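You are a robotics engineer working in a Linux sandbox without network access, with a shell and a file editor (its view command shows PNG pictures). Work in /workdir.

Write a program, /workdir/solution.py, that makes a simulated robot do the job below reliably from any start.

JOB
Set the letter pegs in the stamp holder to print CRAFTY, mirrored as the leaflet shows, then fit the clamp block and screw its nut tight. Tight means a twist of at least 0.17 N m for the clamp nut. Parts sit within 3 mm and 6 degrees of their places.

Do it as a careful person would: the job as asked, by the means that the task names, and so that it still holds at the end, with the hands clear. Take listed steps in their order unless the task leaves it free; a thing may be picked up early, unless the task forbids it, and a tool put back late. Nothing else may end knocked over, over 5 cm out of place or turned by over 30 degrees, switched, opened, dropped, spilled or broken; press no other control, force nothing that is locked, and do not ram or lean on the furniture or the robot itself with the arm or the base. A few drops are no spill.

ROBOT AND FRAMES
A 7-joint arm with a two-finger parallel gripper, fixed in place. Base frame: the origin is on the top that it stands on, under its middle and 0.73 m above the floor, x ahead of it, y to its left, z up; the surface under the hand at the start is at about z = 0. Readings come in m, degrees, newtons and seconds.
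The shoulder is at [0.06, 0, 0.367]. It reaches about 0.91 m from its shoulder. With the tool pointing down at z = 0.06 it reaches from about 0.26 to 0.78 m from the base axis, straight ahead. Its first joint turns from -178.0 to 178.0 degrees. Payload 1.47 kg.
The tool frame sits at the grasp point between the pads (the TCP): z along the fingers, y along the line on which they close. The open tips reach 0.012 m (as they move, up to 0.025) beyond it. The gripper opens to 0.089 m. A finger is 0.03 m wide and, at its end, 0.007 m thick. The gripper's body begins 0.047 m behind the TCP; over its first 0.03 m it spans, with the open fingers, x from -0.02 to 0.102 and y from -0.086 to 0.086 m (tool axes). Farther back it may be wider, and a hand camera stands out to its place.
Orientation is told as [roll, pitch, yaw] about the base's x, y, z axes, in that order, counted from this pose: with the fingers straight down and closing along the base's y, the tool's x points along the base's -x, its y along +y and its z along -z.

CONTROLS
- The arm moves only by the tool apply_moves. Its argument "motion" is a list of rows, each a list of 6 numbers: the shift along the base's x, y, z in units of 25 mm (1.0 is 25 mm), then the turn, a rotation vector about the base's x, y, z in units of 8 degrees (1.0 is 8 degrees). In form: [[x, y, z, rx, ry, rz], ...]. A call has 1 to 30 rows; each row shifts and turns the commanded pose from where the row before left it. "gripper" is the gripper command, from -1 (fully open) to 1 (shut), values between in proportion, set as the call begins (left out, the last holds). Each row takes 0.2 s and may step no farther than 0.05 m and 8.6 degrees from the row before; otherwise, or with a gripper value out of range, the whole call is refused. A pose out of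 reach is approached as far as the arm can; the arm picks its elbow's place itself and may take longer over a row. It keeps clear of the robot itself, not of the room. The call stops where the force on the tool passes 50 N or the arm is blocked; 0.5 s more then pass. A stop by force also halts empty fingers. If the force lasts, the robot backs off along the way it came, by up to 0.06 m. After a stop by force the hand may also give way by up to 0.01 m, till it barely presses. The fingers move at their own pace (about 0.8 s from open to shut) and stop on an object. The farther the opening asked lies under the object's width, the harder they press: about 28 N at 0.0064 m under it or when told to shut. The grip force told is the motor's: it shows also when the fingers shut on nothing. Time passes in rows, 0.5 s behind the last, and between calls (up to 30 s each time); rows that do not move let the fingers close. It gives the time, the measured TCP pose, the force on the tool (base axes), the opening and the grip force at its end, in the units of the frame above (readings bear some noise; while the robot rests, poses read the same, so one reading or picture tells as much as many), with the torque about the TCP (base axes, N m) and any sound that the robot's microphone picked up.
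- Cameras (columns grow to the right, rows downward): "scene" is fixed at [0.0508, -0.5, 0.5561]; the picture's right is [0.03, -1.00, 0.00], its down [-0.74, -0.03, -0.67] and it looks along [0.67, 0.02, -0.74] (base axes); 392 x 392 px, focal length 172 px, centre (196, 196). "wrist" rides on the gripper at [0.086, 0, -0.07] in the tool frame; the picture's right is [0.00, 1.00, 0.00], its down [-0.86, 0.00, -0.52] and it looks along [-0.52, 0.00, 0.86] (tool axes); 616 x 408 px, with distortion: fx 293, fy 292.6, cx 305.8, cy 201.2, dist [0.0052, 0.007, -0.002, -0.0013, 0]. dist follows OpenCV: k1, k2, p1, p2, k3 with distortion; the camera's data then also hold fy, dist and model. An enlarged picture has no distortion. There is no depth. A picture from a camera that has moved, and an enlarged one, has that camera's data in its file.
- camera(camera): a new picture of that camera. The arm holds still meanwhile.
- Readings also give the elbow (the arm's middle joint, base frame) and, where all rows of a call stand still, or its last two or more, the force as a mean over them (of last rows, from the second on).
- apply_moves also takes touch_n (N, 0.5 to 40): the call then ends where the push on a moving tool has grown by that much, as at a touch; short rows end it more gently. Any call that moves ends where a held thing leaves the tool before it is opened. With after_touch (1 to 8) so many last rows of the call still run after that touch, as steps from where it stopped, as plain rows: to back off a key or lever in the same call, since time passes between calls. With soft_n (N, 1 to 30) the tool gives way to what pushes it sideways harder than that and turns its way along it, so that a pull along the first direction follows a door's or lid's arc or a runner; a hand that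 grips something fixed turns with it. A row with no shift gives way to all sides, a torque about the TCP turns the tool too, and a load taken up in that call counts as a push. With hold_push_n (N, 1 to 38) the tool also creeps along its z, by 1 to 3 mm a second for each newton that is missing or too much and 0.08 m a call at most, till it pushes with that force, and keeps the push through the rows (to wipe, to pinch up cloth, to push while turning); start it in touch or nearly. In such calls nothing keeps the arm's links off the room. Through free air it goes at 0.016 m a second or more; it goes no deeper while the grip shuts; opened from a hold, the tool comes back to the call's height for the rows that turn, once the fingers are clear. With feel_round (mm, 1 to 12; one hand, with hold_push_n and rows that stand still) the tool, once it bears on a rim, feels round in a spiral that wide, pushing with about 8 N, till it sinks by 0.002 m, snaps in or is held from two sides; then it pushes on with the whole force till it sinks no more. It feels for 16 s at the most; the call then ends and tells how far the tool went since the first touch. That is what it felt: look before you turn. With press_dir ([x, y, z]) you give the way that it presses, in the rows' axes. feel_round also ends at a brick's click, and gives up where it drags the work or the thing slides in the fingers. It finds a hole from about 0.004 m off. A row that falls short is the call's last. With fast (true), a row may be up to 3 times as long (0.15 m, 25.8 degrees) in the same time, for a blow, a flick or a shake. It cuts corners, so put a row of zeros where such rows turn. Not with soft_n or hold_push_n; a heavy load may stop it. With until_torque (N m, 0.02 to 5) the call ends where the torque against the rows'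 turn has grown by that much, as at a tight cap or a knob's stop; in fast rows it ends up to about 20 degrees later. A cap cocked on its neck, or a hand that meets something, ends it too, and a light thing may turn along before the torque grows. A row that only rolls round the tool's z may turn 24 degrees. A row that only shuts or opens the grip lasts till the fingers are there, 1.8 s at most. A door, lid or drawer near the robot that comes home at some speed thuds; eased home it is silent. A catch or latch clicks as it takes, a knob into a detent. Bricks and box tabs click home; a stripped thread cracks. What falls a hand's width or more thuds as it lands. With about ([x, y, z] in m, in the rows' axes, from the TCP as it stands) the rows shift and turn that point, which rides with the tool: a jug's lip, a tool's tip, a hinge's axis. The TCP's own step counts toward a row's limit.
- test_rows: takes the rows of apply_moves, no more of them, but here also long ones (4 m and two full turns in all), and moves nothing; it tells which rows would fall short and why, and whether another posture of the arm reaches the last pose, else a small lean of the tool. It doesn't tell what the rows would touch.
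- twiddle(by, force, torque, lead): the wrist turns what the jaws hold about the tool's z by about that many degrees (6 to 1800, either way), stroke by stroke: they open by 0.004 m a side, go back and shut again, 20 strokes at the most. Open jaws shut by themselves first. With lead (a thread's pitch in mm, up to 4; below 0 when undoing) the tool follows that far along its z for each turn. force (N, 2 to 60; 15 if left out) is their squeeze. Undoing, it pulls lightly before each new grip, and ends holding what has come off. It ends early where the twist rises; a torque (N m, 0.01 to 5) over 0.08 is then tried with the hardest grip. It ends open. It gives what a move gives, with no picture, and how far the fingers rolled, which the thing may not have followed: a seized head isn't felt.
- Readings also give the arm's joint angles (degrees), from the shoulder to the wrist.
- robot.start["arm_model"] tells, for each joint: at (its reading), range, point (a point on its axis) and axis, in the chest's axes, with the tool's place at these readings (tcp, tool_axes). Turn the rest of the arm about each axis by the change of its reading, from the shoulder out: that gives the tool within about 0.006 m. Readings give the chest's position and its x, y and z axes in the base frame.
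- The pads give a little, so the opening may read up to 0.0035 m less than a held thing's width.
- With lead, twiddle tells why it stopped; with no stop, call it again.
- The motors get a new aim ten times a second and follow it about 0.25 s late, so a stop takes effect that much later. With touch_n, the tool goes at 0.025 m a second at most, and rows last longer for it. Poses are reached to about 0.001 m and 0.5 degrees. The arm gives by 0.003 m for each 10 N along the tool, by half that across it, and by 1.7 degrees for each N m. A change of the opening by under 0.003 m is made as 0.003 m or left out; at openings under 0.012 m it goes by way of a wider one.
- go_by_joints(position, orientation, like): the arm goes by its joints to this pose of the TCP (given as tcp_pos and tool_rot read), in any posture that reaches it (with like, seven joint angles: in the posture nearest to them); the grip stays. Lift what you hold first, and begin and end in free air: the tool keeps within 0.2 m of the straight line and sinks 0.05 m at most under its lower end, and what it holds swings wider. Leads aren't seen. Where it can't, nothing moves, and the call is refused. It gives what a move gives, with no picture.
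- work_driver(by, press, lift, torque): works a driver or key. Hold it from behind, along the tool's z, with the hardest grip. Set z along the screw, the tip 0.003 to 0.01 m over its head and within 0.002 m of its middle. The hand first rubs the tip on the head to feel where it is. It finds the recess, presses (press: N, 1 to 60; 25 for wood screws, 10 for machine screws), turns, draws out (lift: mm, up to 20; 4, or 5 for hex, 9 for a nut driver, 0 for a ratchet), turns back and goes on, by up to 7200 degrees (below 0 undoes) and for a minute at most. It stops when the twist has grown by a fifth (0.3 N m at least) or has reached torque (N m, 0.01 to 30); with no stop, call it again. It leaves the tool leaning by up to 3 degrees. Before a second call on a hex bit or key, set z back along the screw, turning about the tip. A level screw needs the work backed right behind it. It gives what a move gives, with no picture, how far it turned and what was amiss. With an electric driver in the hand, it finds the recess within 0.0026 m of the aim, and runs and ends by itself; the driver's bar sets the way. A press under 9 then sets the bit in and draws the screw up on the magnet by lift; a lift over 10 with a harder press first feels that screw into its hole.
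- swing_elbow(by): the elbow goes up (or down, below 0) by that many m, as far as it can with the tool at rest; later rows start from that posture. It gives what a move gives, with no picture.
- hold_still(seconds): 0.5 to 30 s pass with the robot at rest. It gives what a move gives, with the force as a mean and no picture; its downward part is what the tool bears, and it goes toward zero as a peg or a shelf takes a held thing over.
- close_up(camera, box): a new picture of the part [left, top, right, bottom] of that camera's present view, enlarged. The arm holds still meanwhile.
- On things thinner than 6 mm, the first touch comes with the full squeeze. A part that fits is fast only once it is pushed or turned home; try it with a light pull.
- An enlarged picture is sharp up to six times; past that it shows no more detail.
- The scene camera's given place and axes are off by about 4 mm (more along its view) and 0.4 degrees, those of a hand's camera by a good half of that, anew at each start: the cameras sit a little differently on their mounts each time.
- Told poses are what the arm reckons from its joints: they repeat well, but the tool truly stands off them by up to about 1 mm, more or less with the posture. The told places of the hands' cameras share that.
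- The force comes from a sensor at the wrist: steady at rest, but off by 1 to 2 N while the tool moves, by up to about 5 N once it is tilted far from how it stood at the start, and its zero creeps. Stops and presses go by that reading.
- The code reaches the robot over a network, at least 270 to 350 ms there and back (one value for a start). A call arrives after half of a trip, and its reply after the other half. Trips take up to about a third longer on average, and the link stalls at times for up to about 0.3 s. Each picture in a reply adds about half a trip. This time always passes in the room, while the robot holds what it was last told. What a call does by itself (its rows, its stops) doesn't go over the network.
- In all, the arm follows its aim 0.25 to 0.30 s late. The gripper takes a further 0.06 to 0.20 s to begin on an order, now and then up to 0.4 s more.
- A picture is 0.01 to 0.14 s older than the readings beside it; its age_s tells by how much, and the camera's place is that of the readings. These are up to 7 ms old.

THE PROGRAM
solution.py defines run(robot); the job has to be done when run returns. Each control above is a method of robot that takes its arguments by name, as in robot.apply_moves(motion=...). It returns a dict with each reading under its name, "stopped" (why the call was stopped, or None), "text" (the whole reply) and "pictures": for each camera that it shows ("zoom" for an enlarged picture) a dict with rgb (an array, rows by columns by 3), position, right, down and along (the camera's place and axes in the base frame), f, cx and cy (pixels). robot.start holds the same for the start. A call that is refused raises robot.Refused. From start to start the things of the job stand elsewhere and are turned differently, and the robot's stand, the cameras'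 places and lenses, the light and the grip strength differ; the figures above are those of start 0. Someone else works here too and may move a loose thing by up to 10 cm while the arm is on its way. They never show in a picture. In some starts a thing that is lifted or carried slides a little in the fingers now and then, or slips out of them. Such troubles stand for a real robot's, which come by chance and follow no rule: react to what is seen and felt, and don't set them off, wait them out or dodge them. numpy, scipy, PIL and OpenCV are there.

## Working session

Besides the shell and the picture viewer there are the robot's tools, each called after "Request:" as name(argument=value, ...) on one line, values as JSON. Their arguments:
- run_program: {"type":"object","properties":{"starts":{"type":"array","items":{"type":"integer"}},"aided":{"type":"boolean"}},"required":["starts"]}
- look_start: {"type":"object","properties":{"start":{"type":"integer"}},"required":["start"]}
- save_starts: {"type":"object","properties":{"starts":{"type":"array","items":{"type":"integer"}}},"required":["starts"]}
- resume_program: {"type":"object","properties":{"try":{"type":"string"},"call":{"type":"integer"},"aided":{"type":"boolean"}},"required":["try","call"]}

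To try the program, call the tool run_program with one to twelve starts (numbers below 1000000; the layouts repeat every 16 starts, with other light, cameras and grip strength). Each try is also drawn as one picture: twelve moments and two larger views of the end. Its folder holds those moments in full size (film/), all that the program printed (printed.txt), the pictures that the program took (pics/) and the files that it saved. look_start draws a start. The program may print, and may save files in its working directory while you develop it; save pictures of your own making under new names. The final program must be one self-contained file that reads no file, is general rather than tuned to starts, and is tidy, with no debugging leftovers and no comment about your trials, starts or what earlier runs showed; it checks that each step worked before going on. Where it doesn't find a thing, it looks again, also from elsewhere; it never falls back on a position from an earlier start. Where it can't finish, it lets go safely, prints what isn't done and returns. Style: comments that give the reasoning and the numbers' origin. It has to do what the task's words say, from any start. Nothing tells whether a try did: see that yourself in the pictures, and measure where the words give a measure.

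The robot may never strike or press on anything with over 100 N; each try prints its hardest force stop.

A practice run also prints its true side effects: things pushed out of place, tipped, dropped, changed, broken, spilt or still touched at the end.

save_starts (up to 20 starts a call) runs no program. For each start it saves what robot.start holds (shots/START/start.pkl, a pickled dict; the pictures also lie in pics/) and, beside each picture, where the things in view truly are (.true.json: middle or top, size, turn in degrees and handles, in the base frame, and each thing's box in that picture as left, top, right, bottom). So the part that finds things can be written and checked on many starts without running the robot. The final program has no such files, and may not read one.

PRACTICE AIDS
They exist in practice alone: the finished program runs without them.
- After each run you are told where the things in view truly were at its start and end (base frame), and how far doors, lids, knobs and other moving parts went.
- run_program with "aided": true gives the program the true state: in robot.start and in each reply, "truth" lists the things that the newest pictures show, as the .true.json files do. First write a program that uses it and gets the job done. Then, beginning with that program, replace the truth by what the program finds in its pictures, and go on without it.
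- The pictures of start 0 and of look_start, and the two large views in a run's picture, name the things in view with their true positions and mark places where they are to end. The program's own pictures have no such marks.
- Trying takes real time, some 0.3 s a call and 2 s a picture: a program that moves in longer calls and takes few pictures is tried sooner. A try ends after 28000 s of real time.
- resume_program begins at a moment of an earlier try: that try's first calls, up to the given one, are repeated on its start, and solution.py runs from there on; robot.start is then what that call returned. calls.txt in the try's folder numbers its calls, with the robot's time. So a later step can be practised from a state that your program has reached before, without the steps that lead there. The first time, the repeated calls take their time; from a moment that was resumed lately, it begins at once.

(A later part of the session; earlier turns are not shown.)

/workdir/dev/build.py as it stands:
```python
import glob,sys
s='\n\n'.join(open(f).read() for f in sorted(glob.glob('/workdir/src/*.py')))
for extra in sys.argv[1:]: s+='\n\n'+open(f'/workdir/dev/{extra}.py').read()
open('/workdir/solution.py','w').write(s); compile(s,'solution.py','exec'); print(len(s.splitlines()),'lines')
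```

```bash
cd /workdir && cat src/70_job.py && cat src/40_arm.py
```

```text
# ---------------------------------------------------------------- the job

NUT_PITCH = 1.0         # mm a turn, as on any M6 stud
# N m, one for each run of two turns; the nut needs about six turns. 0.25 is half as
# much again as is asked for, and the lower ones are for a grip that slips before that.
NUT_TORQUES = (0.25,) * 6 + (0.22, 0.22, 0.2, 0.2, 0.185, 0.185)
# The stud stands 11 mm above the block; a nut that is 3 mm lower than that has slipped over its tip.
ON_STUD = 0.008


class Fitter(Handler):
    """Puts the parts into the holder one by one."""

    def __init__(self, robot):
        super().__init__(robot)
        self.doubtful = False       # something went wrong, and seated parts may have been jolted
        self.spares_due = []        # the spare pegs that have not been checked since

    def line_up(self, kind, offset=0.0):
        """Brings the held part over its seat, by a picture that shows both; gives
        the tool's pose with the part seated, but for the offset along the channel."""
        arm, bench = self.arm, self.bench

        def seated(spin):
            return bench.seat(kind) @ flat_pose(offset, 0, 0, spin) @ np.linalg.inv(self.hold)

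        spins = np.arange(0, 360, 10 if kind.is_round else 360)
        # The nut may be turned any way; the wrist is kept mid-range for the strokes that follow.
        good, last_joint = self.reachable([seated(spin) for spin in spins])
        spins = spins[np.argsort(np.abs(last_joint) + 1000 * ~good)][:6]
        index = self.go_to_first([self.above(seated(spin), self.balls()) for spin in spins],
                                 [[seated(spin)] for spin in spins])
        if index is None:
            raise Trouble(f"the arm cannot bring {kind.name} to the holder")
        shot, is_clear = self.look_at_hold(0.06)
        if not is_clear:
            raise Trouble(f"{kind.name} is not seen clearly in the fingers")
        blinds = [(arm.tool @ self.hold, kind.half + 0.001), *bench.part_boxes()]
        bench.holder = follow_holder(self.develop(shot, blinds), bench.holder)
        tool = seated(spins[index])
        if not fits_still(kind, within(self.hold, tip_reach(arm.opening) * UP), angle(tool[:3, 2], -UP)):
            raise Trouble(f"{kind.name} has slid too far in the fingers")
        arm.move(self.above(tool, self.balls()))
        return tool

    def lower(self, tool, touch):
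        """Goes down toward the pose and 2 mm past it; gives the height still missing."""
        self.arm.move(shifted(tool, -0.002 * UP), touch_n=touch)
        self.check_grip()
        return self.arm.tool[2, 3] - tool[2, 3]

    def feel_in(self, tool):
        """With the part on a rail or on the stud's tip, feels round till it slips
        past; gives the height still missing."""
        self.arm.follow([], hold_push_n=6, feel_round=3)
        self.check_grip()
        return self.arm.tool[2, 3] - tool[2, 3]

    def fit_peg(self, kind):
        """Down 5 mm beside its place, then along the channel till it meets its neighbour."""
        tool = self.line_up(kind, 0.005)
        # The rails' friction takes a few newtons, so a touch counts from 9 N on.
        # A peg that lands on a rail is left up to 12 mm too high.
        too_high = self.lower(tool, touch=9)
        if too_high > 0.015 or (too_high > 0.005 and self.feel_in(tool) > 0.005):
            raise Trouble(f"{kind.name} does not go down between the rails")
        self.arm.ease_off()
        for _ in range(3):
            # Rubbing on a rail can pass for the touch, so it counts only near the seat.
            missing = within(self.bench.seat(kind), (self.arm.tool @ self.hold)[:3, 3])[0]
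            if missing > 0.0008:
                self.arm.shift(-(missing + 0.004) * self.bench.holder[:3, 0], step=0.001, touch_n=4)
        self.let_go()

    def fit_block(self, kind):
        tool = self.line_up(kind)
        if self.lower(tool, touch=9) > 0.003 and self.feel_in(tool) > 0.003:
            raise Trouble(f"{kind.name} does not go down over the stud")
        self.arm.ease_off()
        self.let_go()

    def fit_nut(self, kind):
        arm = self.arm
        tool = self.line_up(kind)
        hanging = arm.force[2]
        if self.lower(tool, touch=4) > ON_STUD and self.feel_in(tool) > ON_STUD:
            # A light pull settles it: a nut that has caught the thread brings
            # the holder's 2 N along, and must not be lifted any farther.
            arm.ease_off()
            arm.shift(0.003 * UP, step=0.001)
            if arm.force[2] > hanging - 1:
                raise Trouble(f"{kind.name} does not go onto the stud")
            arm.shift(-0.003 * UP, step=0.001)
        self.bench.parts[kind], self.held = arm.tool @ self.hold, None
        self.tighten()

    def round_nut(self, axes):
        """The tool's pose over the nut, at the height that the nut has when it is down."""
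        height = (self.bench.seat(NUT) @ np.linalg.inv(fitting_holds(NUT)[0]))[2, 3]
        return pose((*self.bench.parts[NUT][:2, 3], height), swing(axes[:, 2], -UP) @ axes)

    def tighten(self):
        """Runs the nut down, till the torque has been met twice. The pads are long
        enough to hold it all the way from one height, to which they go back for each run."""
        arm, width, times_met = self.arm, 2 * NUT.half[0], 0
        for torque in NUT_TORQUES:
            arm.open_to(width + 2 * FINGER_ROOM)
            arm.move(self.round_nut(arm.tool[:3, :3]), touch_n=5)
            arm.open_to(0)
            if not grips(arm.opening, width):
                del self.bench.parts[NUT]
                raise Trouble(f"{NUT.name} is not between the fingers")
            times_met += "rose to the torque" in str(arm.twiddle(by=720, lead=NUT_PITCH, torque=torque)["stopped"])
            if times_met == 2:
                self.bench.parts[NUT] = self.bench.seat(NUT)
                arm.open_to(width + 2 * FINGER_ROOM)
                return self.lift()
        raise Trouble(f"{NUT.name} does not come tight")

    def tighten_again(self):
        """A nut that sits on the thread can't be lifted off; the fingers go back round it."""
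        tools = np.array([self.round_nut(turn(UP, spin) @ FINGERS_DOWN) for spin in range(0, 360, 15)])
        good, last_joint = self.reachable(tools)
        tools = tools[np.argsort(np.abs(last_joint) + 1000 * ~good)[:6]]
        if self.go_to_first([self.above(tool, self.balls()) for tool in tools], tools[:, None]) is None:
            raise Trouble(f"the fingers cannot get round {NUT.name}")
        self.tighten()

    def is_seated(self, kind, shot):
        """Whether the shot shows the part in its place. Of the 3 mm and 6 degrees
        that the job allows, 0.7 mm and 2 degrees are kept for the picture's error.
        Behind the block a peg can't stray by more than its 2 mm of play, so there
        the picture gets the benefit of the doubt. The stud hides the dark holes,
        so the block and the nut score lower here than elsewhere."""
        bench = self.bench
        seat = bench.seat(kind)
        sighting = sight_seated(self.develop(shot, bench.part_boxes(kind) + bench.holder_boxes()), kind, seat)
        if sighting.score < SURE - 0.12:
            return False
        bench.parts[kind] = frame = sighting.frame_like(seat)
        allowed = 0.0037 if kind in PEGS and BLOCK in self.fitted else 0.0023
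        return gap(frame, seat) < allowed and np.linalg.norm(turn_between(seat, frame)) < 4

    def review(self):
        """Looks at the whole row from above, and if in doubt from a second side.
        From the first part that is out of place on, the parts count as loose again."""
        bench, seated = self.bench, set()
        middle, spins = carry(bench.holder, (0, 0, 0.05)), np.arange(0, 360, 30)
        for pitches in ((15, 5, 25), (-5, -15, 35)):
            tools = view_poses(middle, 0.2, heading(bench.holder[:3, 0]) + spins, pitches)
            costs = np.add.outer((0, 10, 20), 60 * np.abs(np.cos(np.radians(spins)))).ravel()
            if len(seated) < len(self.fitted) and self.go_to_view(tools, costs):
                shot = self.shot_of(middle, 0.065)
                bench.holder = follow_holder(self.develop(shot, bench.part_boxes()), bench.holder)
                seated |= {kind for kind in self.fitted if kind not in seated and self.is_seated(kind, shot)}
        self.fitted = list(itertools.takewhile(seated.__contains__, self.fitted))

    def confirm(self, kind):
        """Checks the part just fitted, and the whole row before the block and after the nut."""
        bench = self.bench
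        self.fitted.append(kind)
        seat = bench.seat(kind)
        is_seated = kind is not NUT and self.is_seated(kind, self.shot_of(seat[:3, 3], 0.05))
        if is_seated and kind in PEGS:
            # A peg that seems to lie beyond its seat has pushed the holder along within its cleats.
            bench.holder = bench.holder @ pose((0.7 * min(within(seat, bench.parts[kind][:3, 3])[0], 0), 0, 0))
        if not is_seated or kind is PEGS[-1]:
            self.review()
        if kind not in self.fitted:
            raise Trouble(f"{ORDER[len(self.fitted)].name} is not in its place")

    def next_step(self):
        """Does what is due: finds what is lost, clears the holder of what is out
        of place, or brings the next part."""
        bench = self.bench
        for kind in ORDER:
            if kind not in bench.parts:
                self.search(kind, self.arm.tool[:3, 3])
        doubtful, self.doubtful = self.doubtful, False
        if doubtful and self.fitted and not self.strays():
            self.review()
        due, strays = ORDER[len(self.fitted)], self.strays()
        # The stray on top, or else the one nearest to the open end, is in nobody's way.
        kind = max(strays or [due], key=lambda each: within(bench.holder, bench.parts[each][:3, 3]) @ (1, 0, 10))
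        x, y, z = within(bench.seat(NUT), bench.parts[NUT][:3, 3])
        if np.hypot(x, y) < 0.003 and z < ON_STUD + 0.002 and bench.parts[NUT][2, 2] > 0.95:
            if due is not NUT:
                raise Hopeless(f"{due.name} is out of place, with the nut already on")
            self.tighten_again()
            return self.confirm(NUT)
        self.pick_or_neighbour(kind, doubtful)
        if strays or self.held is not due or self.use != FITTING:
            self.doubtful = bool(strays)
            return self.set_down()
        {BLOCK: self.fit_block, NUT: self.fit_nut}.get(kind, self.fit_peg)(kind)
        self.confirm(kind)

    def strays(self):
        return [kind for kind in ORDER if kind not in self.fitted and self.bench.is_on_holder(kind)]

    def tend_spare(self):
        """A part that fell may have hit a spare peg. One that is no longer within 4 cm and
        25 degrees of how it stood (the job allows 5 and 30) is brought a step nearer to that."""
        kind = self.spares_due[0]
        home = self.bench.seat(kind)
        self.search(kind, self.bench.parts.get(kind, home)[:3, 3])
        frame = self.bench.parts[kind]
        if gap(frame, home) < 0.04 and np.linalg.norm(turn_between(frame, home)) < 25:
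            self.spares_due.remove(kind)
        else:
            self.pick(kind, False)
            self.set_down()

    def attempt(self, remedy):
        try:
            remedy()
        except (Trouble, self.arm.robot.Refused) as trouble:
            print(f"While freeing the hand: {trouble}.")

    def recover(self):
        """Leaves the hand empty and clear of everything."""
        self.arm.follow([])     # fingers that have lost their part need a moment to shut
        for remedy in (self.check_grip, self.lift, self.set_down, self.leave_here):
            if self.held:
                self.attempt(remedy)
        # No part is wider than the nut's 25 mm across the way that it is held in the holder.
        self.arm.open_to(max(self.arm.opening, 0.025 + FINGER_ROOM))
        # A peg that has fallen may be standing on top of the others.
        if self.bench:
            self.attempt(lambda: self.lift(HOVER + 2 * PEGS[0].half[2]))

    def left_to_do(self):
        return [f"fit {kind.name}" for kind in ORDER[len(self.fitted):]] + [f"check {kind.name}" for kind in self.spares_due]

    def work(self):
        """Eight parts take eight steps if all goes well; the rest are for turning parts and for mishaps."""
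        setbacks, is_surveyed = 0, False
        for _ in range(90):
            try:
                if not is_surveyed:
                    self.survey()
                    is_surveyed = True
                if self.fitted == ORDER:
                    self.tend_spare()
                else:
                    self.next_step()
            except (Trouble, self.arm.robot.Refused) as trouble:
                print(f"Setback: {trouble}.")
                setbacks, self.doubtful = setbacks + 1, True
                self.spares_due = list(self.bench.homes) if is_surveyed else []
                self.recover()
            if not self.left_to_do():
                return
            # The job takes 10 to 15 minutes; one that takes five times as long is going round in circles.
            if setbacks == (25 if is_surveyed else 3) or self.arm.state["t"] > 4500:
                break
        raise Hopeless("too much has gone wrong")


def run(robot):
    fitter = Fitter(robot)
    try:
        fitter.work()
        print("The stamp is set and its nut is tight.")
    except (Hopeless, robot.Refused) as reason:
        fitter.recover()
        print(f"Stopped: {reason}. Not done: {', '.join(fitter.left_to_do())}.")
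# ---------------------------------------------------------------- the arm

SHOULDER = np.array([0.06, 0, 0.367])
FULL_OPENING = 0.0888
CAMERA = pose((0.086, 0, -0.0708),
              np.array([[0, 1, 0], [-0.855, 0, -0.5186], [-0.5186, 0, 0.855]]).T)


def tip_reach(opening):
    """How far the tips lie beyond the TCP: they ride on 55 mm links, which
    gives the 12 mm when open and the 25 mm at most of the data sheet."""
    return np.sqrt(0.055 ** 2 - (opening / 2 - 0.0089) ** 2) - 0.030


def hand_balls(opening):
    """The hand as balls (x, y, z, radius) in the tool frame. The fingers are
    true to size; the body, whose shape is known less well, has 5 mm to spare."""
    tip, balls = tip_reach(opening), []
    for side in (-1, 1):
        pad = side * opening / 2
        balls += [(x, pad + side * 0.0035, tip - back, 0.0035)
                  for x in np.linspace(-0.0125, 0.0125, 5) for back in (0.0035, 0.010, 0.017)]
        balls += [(x, pad + side * 0.0035, tip - 0.001, 0.001) for x in (-0.0143, 0.0143)]
        balls += [(x, pad + side * 0.007, tip - back, 0.0065)
                  for x in (-0.009, 0, 0.009) for back in (0.026, 0.036)]
        balls += [(x, pad + side * 0.012, tip - 0.051, 0.013) for x in (-0.005, 0.005)]
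        balls += [(0, side * (0.04 + opening / 4), -0.062, 0.024), (0, side * 0.02, -0.072, 0.026),
                  (0, side * 0.025, -0.115, 0.043), (0.087, side * 0.008, -0.080, 0.032)]
    # A boss stands 56 mm out from the body on the side away from the camera.
    balls += [(-0.046, y, z, 0.013) for y in (-0.012, 0) for z in (-0.091, -0.104, -0.117)]
    balls += [(0.05, 0, -0.10, 0.025), (0, 0, -0.16, 0.05), (0, 0, -0.2, 0.05), (0, 0, -0.247, 0.06)]
    return np.array(balls)


def finger_boxes(opening):
    """What of the hand its camera sees, in the tool frame."""
    tip, pad = tip_reach(opening), opening / 2 + 0.001
    return [box for side in (-1, 1) for box in (
        slab((-0.016, 0.016), (side * pad, side * (pad + 0.012)), (tip - 0.05, tip)),
        slab((-0.02, 0.02), (side * pad, side * (pad + 0.04)), (-0.06, tip - 0.04)))]


class Chain:
    """The arm's kinematics, for many poses at once."""

    def __init__(self, start):
        model = start["arm_model"]
        chest = pose(start["chest position"], np.transpose(start["chest axes"]))
        self.zero = np.radians(model["at"])
        self.limits = np.radians(model["range"])
        self.points = carry(chest, model["point"])
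        self.axes = unit(np.array(model["axis"]) @ chest[:3, :3].T)
        self.tool = chest @ pose(model["tcp"], np.transpose(model["tool_axes"]))

    def forward(self, joints):
        axes, shift = np.eye(3)[None], np.zeros((len(joints), 3))
        points, directions = [], []
        for k in range(7):
            points.append(axes @ self.points[k] + shift)
            directions.append(axes @ self.axes[k] + 0 * shift)
            step = Rotation.from_rotvec(np.outer(joints[:, k] - self.zero[k], self.axes[k]))
            axes = axes @ step.as_matrix()
            shift = points[-1] - axes @ self.points[k]
        return (axes @ self.tool[:3, 3] + shift, axes @ self.tool[:3, :3],
                np.stack(points, 1), np.stack(directions, 1))

    def solve(self, tools):
        """Elbow-up joint angles, whether they reach each pose with some
        margin, and the places of the elbow and the wrist."""
        tools = np.asarray(tools)
        place, axes = tools[:, :3, 3], tools[:, :3, :3]
        joints = np.tile(np.radians([0, 30, 0, 105, 0, 45, 0.0]), (len(tools), 1))
        joints[:, 0] = np.radians(heading(place - 0.2 * axes[:, :, 2]))
        level = unit(np.cross(axes[:, :, 1] * (1, 1, 0), -UP))
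        joints[:, 6] = np.radians(wrap(np.degrees(joints[:, 0]) - heading(level)))
        for count in range(24):
            at, at_axes, points, directions = self.forward(joints)
            twist = Rotation.from_matrix(axes @ at_axes.transpose(0, 2, 1)).as_rotvec()
            error = np.hstack([place - at, 0.3 * twist])
            jacobian = np.concatenate([np.cross(directions, at[:, None] - points),
                                       0.3 * directions], 2).transpose(0, 2, 1)
            # The spare freedom keeps the upper arm and the forearm little twisted.
            wish = -joints * (0, 0, 0.3, 0, 0.1, 0, 0) * (count < 18)
            damped = jacobian @ jacobian.transpose(0, 2, 1) + 3e-4 * np.eye(6)
            pull = np.linalg.solve(damped, error[..., None] - jacobian @ wish[..., None])
            step = wish + (jacobian.transpose(0, 2, 1) @ pull)[..., 0]
            joints = joints + step / np.maximum(1, np.abs(step).max(1, keepdims=True) / 0.4)
        joints[:, 6] = np.radians(wrap(np.degrees(joints[:, 6])))
        room = np.degrees(np.minimum(joints - self.limits[:, 0], self.limits[:, 1] - joints))
        # The arm is straight at an elbow angle of about 23 degrees, and close to itself when fully folded.
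        good = ((np.linalg.norm(error, axis=1) < 0.001) & (room > (8, 5, 8, 6, 8, 5, 8)).all(1)
                & (joints[:, 3] > np.radians(42)))
        return np.degrees(joints), good, points[:, 3], points[:, 5]


def polar(tool, last_joint):
    """A tool pose as radius, bearing, height, spin and tilt. Moving evenly in
    these numbers keeps the hand away from the base and turns the wrist the way
    round that its last joint allows."""
    bearing = heading(tool[:3, 3])
    axes = turn(UP, -bearing) @ tool[:3, :3]
    tilt = swing(-UP, axes[:, 2])
    spin = -heading(tilt.T @ axes[:, 0])
    return np.r_[np.hypot(*tool[:2, 3]), bearing, tool[2, 3], last_joint + wrap(spin - last_joint),
                 Rotation.from_matrix(tilt).as_rotvec(degrees=True)]


def from_polar(numbers):
    radius, bearing, height, spin = numbers[:4]
    axes = turn(numbers[4:], 1) @ turn(UP, 180 - spin) @ FINGERS_DOWN
    return flat_pose(0, 0, 0, bearing) @ pose((radius, 0, height), axes)


def line(start, end, step=0.045):
    """Poses from start (left out) to end, one for each row."""
    twist = turn_between(start, end)
    count = int(max(1, np.ceil(gap(start, end) / step), np.ceil(np.linalg.norm(twist) / 8)))
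    return [pose(start[:3, 3] + t * (end[:3, 3] - start[:3, 3]), turn(twist, t) @ start[:3, :3])
            for t in np.arange(1, count + 1) / count]


def arc(start, end):
    """Poses between two sets of polar numbers, one for each row."""
    count = 1
    while True:
        path = [from_polar(start + t * (end - start)) for t in np.linspace(0, 1, count + 1)]
        worst = max(max(gap(a, b) / 0.045, np.linalg.norm(turn_between(a, b)) / 8.3)
                    for a, b in zip(path, path[1:]))
        if worst <= 1:
            return path[1:]
        count = max(count + 1, int(count * worst))


class Arm:
    """The robot's controls, in terms of poses."""

    def __init__(self, robot):
        self.robot = robot
        self.state = robot.start
        self.chain = Chain(robot.start)
        self.lens = robot.start["pictures"]["wrist"]

    @property
    def tool(self):
        axes = Rotation.from_euler("xyz", self.state["tool_rot"], degrees=True).as_matrix()
        return pose(self.state["tcp_pos"], axes @ FINGERS_DOWN)

    @property
    def opening(self):
        return self.state["gripper_width"]

    @property
    def force(self):
        return np.array(self.state.get("mean force", self.state["force"]))

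    def rows(self, path):
        return [[*((b[:3, 3] - a[:3, 3]) / 0.025), *(turn_between(a, b) / 8)]
                for a, b in zip([self.tool] + path, path)]

    def follow(self, path, **options):
        """Runs the poses as rows; tells whether all of them ran. Two still rows
        at the end let the arm, which lags by 0.3 s, arrive."""
        rows = self.rows(path) + [[0] * 6] * 2
        for first in range(0, len(rows), 30):
            self.state = self.robot.apply_moves(motion=rows[first:first + 30], **options)
            if self.state["stopped"] or any("out of reach" in key for key in self.state):
                return False
        return True

    def move(self, goal, step=0.045, **options):
        return self.follow(line(self.tool, goal, step), **options)

    def shift(self, shift, step=0.045, **options):
        return self.move(shifted(self.tool, shift), step, **options)

    def ease_off(self):
        """Takes the load off what the tool bears on: the arm gives by 0.3 mm a newton."""
        self.shift((0.0003 * max(self.force[2], 0) + 0.0006) * UP)

    def can_follow(self, path):
        picks = np.unique(np.linspace(0, len(path) - 1, 30).round().astype(int))
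        return "would fall short" not in self.robot.test_rows(motion=self.rows([path[k] for k in picks]))

    def raise_elbow(self):
        """The controller lets the elbow drift sideways, which costs reach and
        changes the arm's small errors; this brings it back on top."""
        elbow = self.chain.solve([self.tool])[2][0]
        if elbow[2] - self.state["elbow"][2] > 0.01:
            self.state = self.robot.swing_elbow(by=float(elbow[2] - self.state["elbow"][2]) + 0.01)

    def is_twisted(self):
        """Whether the controller has let the wrist turn over, or run its last joint to its end at 175 degrees."""
        joints = self.state["joint angles"]
        return abs(joints[4] - self.chain.solve([self.tool])[0][0, 4]) > 100 or abs(joints[6]) > 173

    def go_by_joints(self, tool):
        """Goes to the pose in the elbow-up posture that all plans here count on."""
        orientation = Rotation.from_matrix(tool[:3, :3] @ FINGERS_DOWN).as_euler("xyz", degrees=True)
        self.state = self.robot.go_by_joints(position=tool[:3, 3].tolist(), orientation=orientation.tolist(),
                                             like=self.chain.solve([tool])[0][0].tolist())

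    def open_to(self, opening):
        command = float(np.clip(1 - 2 * opening / FULL_OPENING, -1, 1))
        self.state = self.robot.apply_moves(motion=[[0] * 6], gripper=command)

    def twiddle(self, **options):
        self.state = self.robot.twiddle(**options)
        return self.state

    def picture(self, camera):
        return self.robot.camera(camera=camera)["pictures"][camera]

    def enlarge(self, box):
        return self.robot.close_up(camera="wrist", box=[int(edge) for edge in box])["pictures"]["zoom"]

    def box_about(self, point, radius):
        """The part of the hand camera's view that holds a ball about the point."""
        lens = self.lens
        x, y, depth = within(self.tool @ CAMERA, point)
        depth = max(depth, 0.03)
        size = np.array(lens["rgb"].shape[1::-1])
        # Past six times an enlargement shows no more detail.
        half = size / 2 * np.clip(2 * lens["f"] * radius / depth / size[1], 1 / 6, 1)
        middle = np.clip([lens["cx"] + lens["f"] * x / depth, lens["cy"] + lens["f"] * y / depth], half, size - half)
        return [*(middle - half), *(middle + half)]
```

```bash
cd /workdir && cat src/35_world.py && sed -n 1,110p src/30_parts.py
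```

```text
# ---------------------------------------------------------------- what stands where

STAND = [slab((-0.14, 0.14), (-0.127, 0.213), (0, 0.10)),       # the robot's plate,
         slab((-0.075, 0.075), (-0.075, 0.075), (0, 0.42)),     # its column
         slab((-0.138, -0.082), (0.147, 0.203), (0, 1.2))]      # and its pole
CLEATS = slab((-0.09, 0.09), (-0.0263, 0.0263), (0, 0.014))
STUD = slab((STUD_X - 0.003, STUD_X + 0.003), (-0.003, 0.003), (FLOOR, STUD_TOP))
ROW_TOP = 0.066         # the pegs in the holder, with 2 mm to spare


class Bench:
    """What the pictures have shown so far, as boxes to keep clear of."""

    def __init__(self, mat):
        self.mat = self.holder = mat
        self.leaflet = None
        self.parts = {}
        self.homes = {}     # where the spare pegs stood at first
        self.spots_tried = {kind: [] for kind in KINDS}

    def ground(self):
        return moved(self.mat, [slab((-2, 2), (-2, 2), (-1, 0)),
                                (pose(), np.r_[MAT_HALF, MAT_TOP])])

    def clutter_top(self):
        """Only a part that has fallen onto others stands higher than the row of pegs."""
        return max([ROW_TOP] + [carry(frame, kind.corners)[:, 2].max() for kind, frame in self.parts.items()])

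    def clutter(self):
        return slab((-2, 2), (-2, 2), (0, self.clutter_top()))

    def backdrop(self):
        """The leaflet, which leans back by 30 degrees, the strip on either side of
        it, where a sample leans by 15 degrees, and the wall behind. Till the
        leaflet is found, it counts as standing all along the mat's far edge."""
        foot, half = ((self.mat @ pose((0, 0.15, 0)), 1.0) if self.leaflet is None
                      else (self.leaflet, LEAFLET_HALF))
        strip = self.mat @ pose((within(self.mat, foot[:3, 3])[0], 0.18, 0), turn(EX, -15))
        return (moved(foot @ pose(axes=turn(EX, -30)), [slab((-half, half), (0, 0.1), (0, 0.31))])
                + moved(strip, [slab((side * half, side * 1.1), (0, 0.3), (0, 0.25)) for side in (-1, 1)])
                + moved(self.mat, [slab((-1, 1), (0.41, 1), (0, 1))]))

    def furniture(self):
        return STAND + self.backdrop()

    def holder_body(self):
        return moved(self.holder, [*HOLDER_BOXES, STUD])

    def holder_boxes(self):
        return self.holder_body() + moved(self.mat, [CLEATS])

    def part_boxes(self, without=None):
        return [(frame @ kind.box[0], kind.box[1]) for kind, frame in self.parts.items() if kind is not without]

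    def obstacles(self, without=None):
        return self.furniture() + self.holder_boxes() + self.part_boxes(without)

    def is_on_holder(self, kind):
        """Whether a part reaches into the room over the holder's channel."""
        points = np.abs(within(self.holder, carry(self.parts[kind], kind.hull)))
        return np.any((points[:, 0] < 0.08) & (points[:, 1] < 0.0147))

    def stands_plainly(self, kind):
        """Whether a part stands upright and well away from the mat's edge and the
        holder, so that its height is beyond doubt and one picture tells its pose."""
        frame = self.parts[kind]
        points = carry(frame, kind.hull)
        return (frame[2, 2] > 0.999 and np.abs(beyond_mat(self.mat, points)).min() > 0.005
                and box_distance(*CLEATS, within(self.mat, points)).min() > 0.002 and not self.is_on_holder(kind))

    def seat(self, kind):
        """Where a part belongs: the pegs side by side from the end wall, at
        x = -0.076, the block's hole over the stud and the nut on the block."""
        if kind in SPARE_PEGS:
            return self.homes[kind]
        if kind is NUT:
            return self.holder @ pose((STUD_X, 0, FLOOR + 0.020 + NUT.depth_below(np.eye(3))))
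        x = STUD_X - HOLE_X if kind is BLOCK else -0.068 + 0.016 * PEGS.index(kind)
        return self.holder @ pose((x, 0, FLOOR + kind.half[2]))

    def free_spots(self, kind, near):
        """Places on the mat with room all round and in easy reach, the best first.
        Those tried last for this part are left out: something may be amiss there."""
        grid = np.stack(np.meshgrid(np.arange(-0.26, 0.27, 0.02), np.arange(-0.09, 0.1, 0.02), MAT_TOP), -1)
        spots = carry(self.mat, grid.reshape(-1, 3))
        room = np.min([box_distance(*box, spots) for box in self.obstacles(kind)], 0)
        cost = (0.05 * np.linalg.norm(spots - near, axis=1) - np.minimum(room, 0.075)
                + np.maximum(np.abs(np.hypot(spots[:, 0], spots[:, 1]) - 0.5) - 0.1, 0))
        chosen = []
        for spot in spots[np.argsort(cost)]:
            others = chosen + self.spots_tried[kind][-3:]
            if len(chosen) < 6 and all(np.linalg.norm(spot[:2] - other[:2]) > 0.05 for other in others):
                chosen.append(spot)
        return chosen


def clearance(tools, balls, boxes):
    """For each tool pose, the least distance between the balls and the boxes."""
    tools = np.asarray(tools)
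    points = balls[:, :3] @ tools[:, :3, :3].transpose(0, 2, 1) + tools[:, None, :3, 3]
    return np.min([(box_distance(*box, points) - balls[:, 3]).min(1) for box in boxes], 0)
# ---------------------------------------------------------------- the parts

def arc_stroke():
    angles = np.radians(np.linspace(-132, 132, 12))
    return np.c_[-0.7 + 5.2 * np.cos(angles), 6.4 * np.sin(angles)]


# The raised, mirrored letters as strokes (mm), seen from above with their tops toward +y.
STEM = [(4.5, -6.5), (4.5, 6.5)]
BOWL = [(4.5, 6.5), (-2, 6.5), (-4.4, 3.2), (-2, 0), (4.5, 0)]
BARS = [[(4.5, 6.5), (-4.5, 6.5)], [(4.5, 0), (-2.9, 0)]]
STROKES = {
    "C": [arc_stroke()],
    "R": [STEM, BOWL, [(0.2, 0), (-4.5, -6.4)]],
    "A": [[(-4.5, -6.5), (0, 6.5), (4.5, -6.5)], [(-2.9, -2.2), (2.9, -2.2)]],
    "F": [STEM, *BARS],
    "T": [BARS[0], [(0, 6.5), (0, -6.4)]],
    "Y": [[(-4.5, 6.5), (0, 0.3), (4.5, 6.5)], [(0, 0.3), (0, -6.4)]],
    "P": [STEM, BOWL],
    "E": [STEM, *BARS, [(4.5, -6.5), (-4.5, -6.5)]]}
HOLE_X = 0.013      # the block's hole, from the block's middle


class Kind:
    """What one part looks like. Its own z is up when it sits in the holder.

    colours are (hue, hue tolerance, least saturation, most saturation); marks are
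    dark points (letter or holes) on the top and the underside; twins are the turns
    that leave its outline the same, and rests the ways in which it can lie; the
    relief (edge lines) is what stands out from its body on one end."""

    def __init__(self, name, section, half_height, colours, marks, twins, rests, relief=()):
        self.name, self.colours, self.marks, self.twins, self.rests = name, colours, marks, twins, rests
        self.is_round = len(section) > 4
        self.half = np.r_[section.max(0), half_height]
        # Rounded edges put the outline 0.2 mm inside the box.
        body = prism(section - 0.0002 * np.sign(section), 0.0002 - half_height, half_height - 0.0002)
        self.edges, self.sparse_edges = Edges(body, 0.002), Edges(body, 0.005)
        self.all_edges = Edges([*body, *relief], 0.002)
        self.hull = np.vstack([Edges(prism(section, -half_height, half_height), 0.002).points, self.all_edges.points])
        self.box = slab(*zip(self.hull.min(0), self.hull.max(0)))
        self.corners = np.array([(*point, z) for z in (self.hull[:, 2].min(), self.hull[:, 2].max()) for point in section])
        self.relief_side = np.sign(self.box[0][2, 3])
        # The skin: points on the faces, 2 mm in from the edges, with their normals.
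        rim = self.sparse_edges
        self.skin = np.vstack([(rim.points - 0.002 * way)[~rim.is_round] for way in (rim.right, rim.left)])
        self.normals = np.vstack([way[~rim.is_round] for way in (rim.left, rim.right)])

    def likeness(self, rgb):
        hsv = cv2.cvtColor(np.float32(rgb).reshape(-1, 1, 3), cv2.COLOR_RGB2HSV).reshape(rgb.shape)
        match = np.max([ramp(np.abs(wrap(hsv[..., 0] - hue)), 1.6 * tolerance, tolerance)
                        * ramp(hsv[..., 1], least - 0.1, least) * ramp(hsv[..., 1], most + 0.1, most)
                        for hue, tolerance, least, most in self.colours], 0)
        # Brass and pale wood lose their colour where they are overexposed; yellow only pales.
        glare = ramp(rgb[..., 1], 205, 230) * (30 < self.colours[0][0] < 50)
        return np.maximum(match, 0.8 * glare * (ramp(hsv[..., 1], 0.18, 0.28) if self in PEGS else 1))

    def depth_below(self, axes):
        """How far the part reaches below its middle when it is turned so."""
        return -(self.hull @ axes[2]).min()


def peg(letter, colour):
    """A peg of 16 x 20 x 34 mm with its letter, 2.7 mm wide and 2 mm high, on top."""
    pieces = []
    for stroke in STROKES[letter]:
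        for a, b in zip(stroke, stroke[1:]):
            points = np.linspace((*a, 19), (*b, 19), 1 + round(np.linalg.norm(np.subtract(a, b)) / 1.5)) / 1000
            pieces += zip(points, points[1:])
    marks, relief = np.mean(pieces, 1), []
    for a, b in pieces + [piece[::-1] for piece in pieces]:
        out = unit(np.cross(b - a, UP))
        a, b = a + 0.00135 * out, b + 0.00135 * out
        if np.linalg.norm(marks - (a + b) / 2, axis=1).min() > 0.0013:
            relief += [(a, b, out, UP, True), (a - 0.002 * UP, b - 0.002 * UP, out, -UP, True)]
    return Kind(f"peg {letter}", rectangle(0.008, 0.010), 0.017, [colour], marks, relief=relief,
                twins=[np.eye(3), *(turn(axis, 180) for axis in (EX, EY, UP))],
                rests=[np.eye(3), turn(EX, 90), turn(EY, 90)])


def holes(x, *heights):
    return np.array([(*point, z) for z in heights for point in circle(0.002, x, 8)])


# From the closed end to the stud. Seen from above the word runs from right to left, as on the leaflet.
PEGS = [peg("Y", (1, 10, 0.45, 1)), peg("T", (0, 200, 0, 0.17)), peg("F", (25, 7, 0.5, 1)),
        peg("A", (220, 14, 0.45, 1)), peg("R", (48, 7, 0.45, 1)), peg("C", (124, 22, 0.3, 1))]
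SPARE_PEGS = [peg("P", (332, 16, 0.25, 0.55)), peg("E", (262, 16, 0.3, 1))]
BLOCK = Kind("clamp block", rectangle(0.025, 0.010), 0.010, [(38, 14, 0.15, 0.5)], holes(HOLE_X, -0.010, 0.010),
             twins=[turn(EX, roll) @ turn(UP, yaw) for roll in (0, 90) for yaw in (0, 180)],
             rests=[np.eye(3), turn(EY, 90)])
# A knurled disc, 9 mm thick, on a hub of 3 mm. It looks olive where it mirrors the mat.
HUB_LINES = prism(circle(0.007), -0.0075, -0.0045)[1::3]
HUB_EDGES = Edges(HUB_LINES, 0.002)
NUT = Kind("clamp nut", circle(0.0125), 0.0045, [(42, 9, 0.5, 1), (70, 18, 0.5, 1)], holes(0, -0.0075, 0.0045),
           twins=[np.eye(3), turn(EX, 180)], rests=[turn(EX, roll) for roll in (0, 90, 180)], relief=HUB_LINES)
ORDER = [*PEGS, BLOCK, NUT]
KINDS = ORDER + SPARE_PEGS
SURE = 0.66         # a part scores 0.75 to 1, and what merely resembles one 0.6 at most


def hub_contrast(picture, frame):
    """Up to 0.5 if the near edge of the nut's hub shows where it should, and down to -0.5 if not."""
    facing = np.sum(unit(within(frame, picture.eye) - HUB_EDGES.points) * HUB_EDGES.left, -1) > 0.15
    seen = facing & picture.shows(carry(frame, HUB_EDGES.points), [(frame, NUT.half)])
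    if not seen.any():
        return 0.0
    pixels, across = (each[seen] for each in HUB_EDGES.in_picture(picture, frame))
    return np.sum(nearest_edges(picture, pixels, across, 2, sided=False)[1] - 0.5) / max(seen.sum(), 8)
```

```bash
cd /workdir && ls runs | tail -8 && cat dev/lg.sh && cat dev/res.sh && cat dev/x_resume.py && sh dev/lg.sh 042 1 240 2>/dev/null | cut -c1-200 | grep -v close_up | head -150
```

```text
038_start91
039_start84
040_start35
041_start100
041_start71
041_start83
041_start95
042_start83
# lg.sh RUN from to
awk -F'#' -v a=$2 -v b=$3 '{split($2,x," "); n=x[1]; if(n>=a&&n<=b) print}' /workdir/runs/$1*/log.txt | cut -d'#' -f2- | sed 's/  */ /g; s/apply_moves//; s/; the commanded.*//' | grep -v "^[0-9]* \(note\|let_go\|look_at_hold\|is_seated\|line_up\|come_over\)" | cut -c1-170
# res.sh N: build for resume_program with N parts fitted
cd /workdir; python dev/build.py spy x_resume; sed -i "s/int('NNN')/$1/" solution.py
# dev: for resume_program, the first N parts count as fitted
_N = int('NNN')
_cal = Scout.calibrate
def _cal2(self):
    _cal(self); self.fitted = ORDER[:_N]
    for k in self.fitted: self.bench.parts[k] = self.bench.seat(k)
Scout.calibrate = _cal2
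_run2 = run
def run(robot):
    robot.start.setdefault('pictures', {})['wrist'] = robot.camera(camera='wrist')['pictures']['wrist']
    robot.start.update({k: v for k, v in robot.apply_moves(motion=[[0] * 6], gripper=0).items() if k != 'pictures'})
    _run2(robot)
18 calibrate
30 = mount [-0.7 1.2 1.2] holder z -0.1 [-0.6 -0.7] dyaw 0.01
30 = clamp block 0.98 at [195.8 74. 16. ] err [-0.9 0.2 0. ] dyaw -0.0 tilt 0/0
30 = clamp nut 0.97 at [-23.5 96.8 13.5] err [-0.8 -0.6 0. ] dyaw -62.8 tilt 0/0
30 = peg P 0.96 at [139.8 -69.6 23. ] 
30 = peg R 0.96 at [359.3 96.6 17. ] err [-1.2 0.6 0. ] dyaw 0.5 tilt 0/0
30 = peg C 0.94 at [-26.6 -96.5 23. ] err [-0.7 -0.1 0. ] dyaw -0.0 tilt 0/0
30 = peg E 0.87 at [-229.8 70.9 23. ] 
30 = peg A 0.77 at [-15.2 162.9 10. ] err [-1.2 -0.4 0. ] dyaw 0.3 tilt 90/90
30 make_out peg F
30 ~ askew x1 peg F 0.55 [ 51. 85. 7. 7. 100.] at [34.3 -2. 52.7] err [ 1.9 -7. 11.6] dyaw -27.8 tilt 96/90
30 ~ askew x1 peg F 0.52 [ 76. 33. 3. 0. 100.] at [81.8 -4.1 44.6] err [ 34. -40.8 3.7] dyaw 87.7 tilt 82/90
30 ~ askew x1 peg F 0.54 [ 80. 38. 15. 0. 100.] at [-6.2 -2.4 51.2] err [-28.4 22.5 10.7] dyaw 75.2 tilt 55/90
30 ~ askew x1 peg F 0.54 [ 50. 48. 29. 50. 100.] at [ 37.9 -11.4 49.9] err [ -2.1 -16.1 9. ] dyaw 8.1 tilt 86/90
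30 ~ askew x1 peg F 0.40 [ 53. 41. 16. 0. 100.] at [-5.6 -2.4 50.6] err [-28. 22.3 9.5] dyaw -77.8 tilt 97/90
30 ~ askew x1 peg F 0.48 [ 61. 64. 51. 2. 100.] at [27.4 -7.1 50.8] err [-6.6 -5.8 9.7] dyaw 1.0 tilt 97/90
30 ~ askew x1 peg F 0.55 [ 71. 56. 5. 0. 100.] at [86.2 -0.8 52.3] err [ 38.7 -41.8 10.4] dyaw -82.9 tilt 159/90
30 ~ askew x1 peg F 0.75 [ 74. 76. 37. 50. 100.] at [34.6 10.8 49.2] err [11.2 1.8 8.2] dyaw 0.1 tilt 89/90
30 ~ askew x1 peg F 0.65 [ 83. 100. 91. 0. 29.] at [ 2.7 -8.1 48.9] err [-26. 11.8 7.1] dyaw -175.5 tilt 144/90
30 ~ askew x1 peg F 0.61 [ 58. 81. 24. 24. 100.] at [47.1 9.5 48.9] err [18.9 -7.3 8.8] dyaw -172.4 tilt 31/90
30 ~ askew x1 peg F 0.68 [ 93. 100. 80. 0. 29.] at [-1.4 -8.2 49.3] err [-29.1 14.6 7.6] dyaw 0.9 tilt 140/90
30 ~ askew x1 peg F 0.40 [64. 31. 40. 0. 93.] at [74.7 12.7 50.1] err [ 39.4 -23.8 9.1] dyaw 0.7 tilt 90/90
30 ~ askew x1 peg F 0.38 [59. 37. 49. 0. 48.] at [70.7 -1.3 48.2] err [ 28.1 -32. 6.6] dyaw 42.2 tilt 126/90
30 ~ askew x1 peg F 0.58 [ 75. 71. 42. 0. 100.] at [25.7 9.9 47.2] err [3. 8.9 6.5] dyaw -0.4 tilt 71/90
30 ~ askew x1 peg F 0.60 [ 65. 95. 45. 0. 100.] at [29.8 9.8 48.9] err [6.6 4.5 7.2] dyaw -5.9 tilt 135/90
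30 ~ askew x1 peg F 0.47 [ 54. 69. 36. 0. 100.] at [34.8 11. 49.3] err [11.1 1.8 7.7] dyaw -179.8 tilt 127/90
30 ~ askew x1 peg F 0.47 [ 38. 83. 53. 21. 100.] at [ 1.5 7.7 49.6] err [-15.2 24.2 9.5] dyaw 109.0 tilt 30/90
30 ~ askew x1 peg F 0.49 [74. 39. 34. 0. 89.] at [-22.7 7.9 50.2] err [-31.4 40.6 9.8] dyaw -100.7 tilt 55/90
30 ~ askew x1 peg F 0.48 [ 56. 70. 36. 0. 100.] at [30.8 10.9 50.5] err [8.6 4.6 9.7] dyaw 179.5 tilt 79/90
30 ~ askew x1 peg F 0.48 [ 64. 46. 6. 0. 100.] at [-83.2 23.5 47.8] err [-63.8 94.3 6. ] dyaw 0.5 tilt 148/90
30 ~ askew x1 peg F 0.38 [ 45. 62. 48. 0. 100.] at [ 7.7 13.2 48.1] err [-6.1 22.6 7.1] dyaw 6.4 tilt 89/90
30 ~ askew x1 peg F 0.82 [ 97. 100. 12. 0. 100.] at [26.6 -0.1 40.2] err [-2.2 -0.2 -0.8] dyaw -0.2 tilt 90/90
30 ~ askew x1 peg F 0.58 [ 57. 97. 27. 0. 100.] at [30.5 0.6 46.3] err [ 0.9 -2.4 4.7] dyaw 25.8 tilt 126/90
30 ~ askew x1 peg F 0.56 [ 54. 96. 26. 0. 100.] at [ 7.4 0.8 51.2] err [-15.7 14.3 9.3] dyaw 79.0 tilt 154/90
30 ~ askew x1 peg F 0.59 [ 77. 57. 6. 0. 100.] at [-88.6 1.3 50.2] err [-83.2 82.6 8.3] dyaw -90.1 tilt 159/90
30 ~ askew x1 peg F 0.50 [65. 55. 20. 0. 90.] at [-21. 1.2 51.9] err [-35. 34.3 11. ] dyaw -45.9 tilt 84/90
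30 ~ askew x1 peg F 0.51 [ 38. 86. 50. 32. 100.] at [27.9 -7. 20. ] err [ -7.1 -4.8 -20.2] dyaw -28.5 tilt 34/90
30 examine peg F
39 ~ askew x3 peg F 0.94 [ 93. 99. 11. 47. 100.] at [27.7 0.6 40.8] err [-0.9 -0.5 -0.2] dyaw -0.2 tilt 90/90
39 pick peg F
39 examine peg F
48 ~ askew x3 peg F 0.89 [85. 98. 13. 45. 96.] at [27.7 0.3 40.9] err [-1.1 -0.7 -0.1] dyaw -0.1 tilt 90/90
52 = peg F 0.90 at [28.1 0.5 40.9] err [-0.7 -0.9 -0.1] dyaw -0.2 tilt 90/90
52 = rough w 26 hold [ 0. 0. 24.5] pitch 0
54 .  {'touch_n': 5} z0.0654 w0.0400 F [-1.19, -0.23, 0.29] q7 25 
55 .  {'gripper': 1.0} z0.0749 w0.0015 F [-1.83, 0.24, 10.71] q7 25 
56 .  {'touch_n': 12} z0.0841 w0.0000 F [-1.2, -0.2, 0.1] q7 26 stopped in row 1: the held thing left the tool; th 
56 !! peg F is not in the fingers
56 recover
59 search peg F
63 make_out peg F
63 ~ askew x1 peg F 0.85 [100. 100. 2. 0. 100.] at [27.6 1.1 44.1] err [-3. 1.3 3.1] dyaw 179.8 tilt 90/90
63 ~ askew x1 peg F 0.51 [ 72. 47. 26. 0. 100.] at [58.1 -1.2 46.2] err [ 18.3 -23.3 5. ] dyaw 111.8 tilt 105/90
63 ~ askew x1 peg F 0.68 [ 73. 100. 25. 0. 100.] at [20.9 -2.3 49.9] err [-9.6 2.9 7.9] dyaw 4.3 tilt 172/90
63 ~ askew x1 peg F 0.84 [100. 100. 6. 0. 100.] at [27.5 2.4 45.1] err [-2.2 2.3 4.1] dyaw 1.6 tilt 88/90
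63 ~ askew x1 peg F 0.62 [ 65. 94. 16. 0. 100.] at [19.1 3.7 51.3] err [-6.4 8.5 9.3] dyaw 90.1 tilt 175/90
63 ~ askew x1 peg F 0.52 [ 56. 76. 19. 0. 100.] at [41.7 1.2 53.4] err [ 7.8 -9.7 11.5] dyaw -86.6 tilt 155/90
63 examine peg F
72 ~ askew x3 peg F 0.87 [ 95. 100. 11. 21. 100.] at [27.9 1.5 41.1] err [-2.5 1.4 0.1] dyaw -0.2 tilt 90/90
72 pick peg F
72 examine peg F
82 ~ askew x3 peg F 0.88 [82. 97. 16. 50. 96.] at [28. 1.7 41.2] err [-0.9 0.1 0.2] dyaw 0.1 tilt 90/90
86 = peg F 0.91 at [28.8 1.6 41.2] err [-0.4 -0.6 0.2] dyaw -0.1 tilt 90/90
86 = rough w 25 hold [-8. -0. 24.6] pitch 0
88 .  {'touch_n': 5} z0.0657 w0.0387 F [-1.22, 0.04, 0.37] q7 26 
89 .  {'gripper': 1.0} z0.0755 w0.0004 F [-1.71, 0.53, 9.67] q7 26 
90 .  {'touch_n': 12} z0.0857 w0.0000 F [-1.2, -0.1, 0.3] q7 27 stopped in row 1: the held thing left the tool; th 
90 !! peg F is not in the fingers
90 recover
93 search peg F
97 make_out peg F
97 ~ askew x1 peg F 0.84 [ 99. 100. 2. 0. 100.] at [30.8 1.8 42. ] err [-0.9 0.1 1. ] dyaw -0.8 tilt 91/90
97 ~ askew x1 peg F 0.58 [ 58. 94. 17. 0. 100.] at [39.4 3.6 51.2] err [ 5.9 -3.9 9.2] dyaw 89.8 tilt 175/90
97 ~ askew x1 peg F 0.68 [ 74. 100. 30. 0. 100.] at [22.3 -0.6 50. ] err [-9.5 5.1 8. ] dyaw 92.1 tilt 172/90
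97 ~ askew x1 peg F 0.85 [100. 100. 2. 0. 100.] at [31. 1.2 44.3] err [-2.5 0.9 3.3] dyaw 180.0 tilt 90/90
97 ~ askew x1 peg F 0.60 [ 82. 58. 27. 0. 100.] at [31.9 -5.1 45.5] err [-5. -5.6 4.5] dyaw 0.5 tilt 86/90
97 ~ askew x1 peg F 0.69 [ 74. 100. 18. 0. 100.] at [22.5 0.8 49.7] err [-8.3 6. 7.7] dyaw 91.6 tilt 172/90
97 examine peg F
106 ~ askew x3 peg F 0.86 [ 93. 99. 8. 20. 100.] at [30.7 1.3 41.2] err [-2.8 1.2 0.2] dyaw 0.2 tilt 90/90
106 pick peg F
106 examine peg F
116 ~ askew x3 peg F 0.94 [95. 98. 16. 45. 95.] at [30.7 1.5 41.1] err [-1.1 -0. 0.1] dyaw 0.1 tilt 90/90
120 = peg F 0.87 at [31.6 1.6 41.1] err [-0.5 -0.6 0.1] dyaw 0.1 tilt 90/90
120 = rough w 38 hold [ 0. 0. 23.8] pitch 0
122 .  {'touch_n': 5} z0.0650 w0.0519 F [-1.36, 0.13, 0.44] q7 -1 
123 .  {'gripper': 1.0} z0.0747 w0.0187 F [-2.38, 1.13, 8.4] q7 -0 
124 .  {'touch_n': 12} z0.0790 w0.0000 F [-1.5, 0.4, 0.1] q7 -0 stopped in row 1: the held thing left the tool; th 
124 !! peg F is not in the fingers
124 recover
127 search peg F
131 = peg C 0.73 at [-26.8 -96. 23. ] err [-0.5 0.4 0. ] dyaw -0.2 tilt 0/0
131 make_out peg F
131 ~ askew x1 peg F 0.68 [ 74. 97. 18. 0. 100.] at [34. 2.9 42.8] err [-1.3 3.1 1.8] dyaw -11.2 tilt 90/90
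131 ~ askew x1 peg F 0.64 [ 91. 55. 31. 0. 100.] at [33.9 10.5 44.6] err [5.4 7.1 3.6] dyaw -0.0 tilt 91/90
131 ~ askew x1 peg F 0.74 [ 80. 100. 3. 0. 100.] at [33.9 1. 43.8] err [-2.7 1.7 2.8] dyaw 1.2 tilt 90/90
131 ~ askew x1 peg F 0.46 [ 64. 33. 14. 9. 100.] at [64.6 -0.9 46.6] err [ 18.2 -21.6 6.4] dyaw 92.3 tilt 30/90
131 ~ askew x1 peg F 0.57 [ 73. 64. 25. 0. 100.] at [25. -3.4 50.1] err [-11.5 4.2 8.1] dyaw -90.4 tilt 172/90
131 examine peg F
140 ~ askew x3 peg F 0.95 [94. 99. 9. 50. 97.] at [34. 0.6 41. ] err [-1.4 0. 0. ] dyaw -0.0 tilt 90/90
140 pick peg F
140 examine peg F
149 ~ askew x3 peg F 0.88 [90. 99. 15. 35. 96.] at [34.1 0.6 41. ] err [-1.4 -0.1 -0. ] dyaw 0.1 tilt 90/90
154 = peg F 0.88 at [33.8 0.5 41. ] err [-3.1 1.5 -0. ] dyaw -0.1 tilt 90/90
154 = rough w 33 hold [ 8. -0. 24.1] pitch 0
156 .  {'touch_n': 5} z0.0649 w0.0469 F [-1.41, 0.41, 0.29] q7 -154 
157 .  {'gripper': 1.0} z0.0714 w0.0165 F [-0.97, 0.31, 6.13] q7 -154 
158 .  {'touch_n': 12} z0.0827 w0.0000 F [-1.6, 0.7, 0.4] q7 -154 stopped in row 1: the held thing left the tool; th 
158 !! peg F is not in the fingers
158 recover
161 search peg F
165 = clamp block 0.90 at [195. 73.6 16. ] err [-1.7 0.5 0. ] dyaw 0.1 tilt 0/0
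165 = peg C 0.71 at [-26.8 -95.9 23. ] err [-0.4 0.5 0. ] dyaw -0.0 tilt 0/0
165 make_out peg F
165 ~ askew x1 peg F 0.85 [100. 100. 4. 0. 100.] at [34.9 2.5 41.5] err [-1.9 1.1 0.5] dyaw -179.5 tilt 89/90
165 ~ askew x1 peg F 0.84 [100. 100. 6. 0. 100.] at [35. 2.4 41.6] err [-1.9 1. 0.6] dyaw -179.9 tilt 90/90
165 examine peg F
174 ~ askew x3 peg F 0.96 [95. 99. 9. 50. 97.] at [35.1 2.1 40.9] err [-0.6 -0.7 -0.1] dyaw -0.2 tilt 90/90
174 pick peg F
174 examine peg F
183 ~ askew x3 peg F 0.88 [89. 97. 16. 38. 95.] at [35.2 2.2 40.9] err [-0.5 -0.7 -0.1] dyaw -0.2 tilt 90/90
188 = peg F 0.91 at [34.9 2.3 40.9] err [-2.1 1. -0.1] dyaw 0.1 tilt 90/90
188 = rough w 25 hold [-0. 0. 24.6] pitch 0
190 .  {'touch_n': 5} z0.0657 w0.0400 F [-1.45, 0.51, 0.0] q7 -140 
191 .  {'gripper': 1.0} z0.0749 w0.0015 F [-3.18, 0.31, 9.1] q7 -140 
192 .  {'touch_n': 12} z0.0854 w0.0000 F [-1.6, 0.3, 0.1] q7 -140 stopped in row 1: the held thing left the tool; th 
192 !! peg F is not in the fingers
192 recover
195 search peg F
199 make_out peg F
199 ~ askew x1 peg F 0.61 [ 63. 95. 16. 0. 100.] at [42. 4.1 51. ] err [ 5. -3.4 9. ] dyaw 89.6 tilt 176/90
199 ~ askew x1 peg F 0.64 [ 66. 98. 16. 0. 100.] at [25. 3.4 51.4] err [-7.5 8.1 9.4] dyaw 90.8 tilt 177/90
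199 ~ askew x1 peg F 0.79 [ 90. 100. 2. 0. 100.] at [33.2 1.9 50.7] err [-3.6 1.9 9.7] dyaw 179.9 tilt 90/90
199 ~ askew x1 peg F 0.61 [ 62. 95. 15. 0. 100.] at [25.2 4. 51.5] err [-7. 8.5 9.5] dyaw 90.4 tilt 176/90
199 examine peg F
208 ~ askew x3 peg F 0.95 [94. 98. 12. 50. 99.] at [33.9 2. 41.2] err [-1.6 0.1 0.2] dyaw 0.2 tilt 90/90
208 pick peg F
208 examine peg F
217 ~ askew x3 peg F 0.93 [96. 98. 14. 43. 95.] at [34. 1.9 40.9] err [-1.6 -0.1 -0.1] dyaw 0.2 tilt 90/90
221 = peg F 0.92 at [34.9 2.1 40.9] err [-0.8 -0.6 -0.1] dyaw 0.0 tilt 90/90
221 = rough w 25 hold [-8. 0. 24.7] pitch 0
223 .  {'touch_n': 5} z0.0658 w0.0387 F [-1.65, 0.3, -0.06] q7 23 
224 .  {'gripper': 1.0} z0.0719 w0.0092 F [-2.05, 0.06, 6.18] q7 23 
225 .  {'touch_n': 12} z0.1104 w0.0055 F [-1.86, 0.4, -1.41] q7 25 
225 set_down
225 put_aside
227 .  {} z0.1384 w0.0000 F [-1.6, 0.4, 0.0] q7 29 stopped in row 3: the held thing left the tool; th 
227 !! the way was cut short (stopped in row 3: the held thing left the tool
227 !! the way was cut short (stopped in row 3: the held thing left the tool
227 recover
229 search peg F
```

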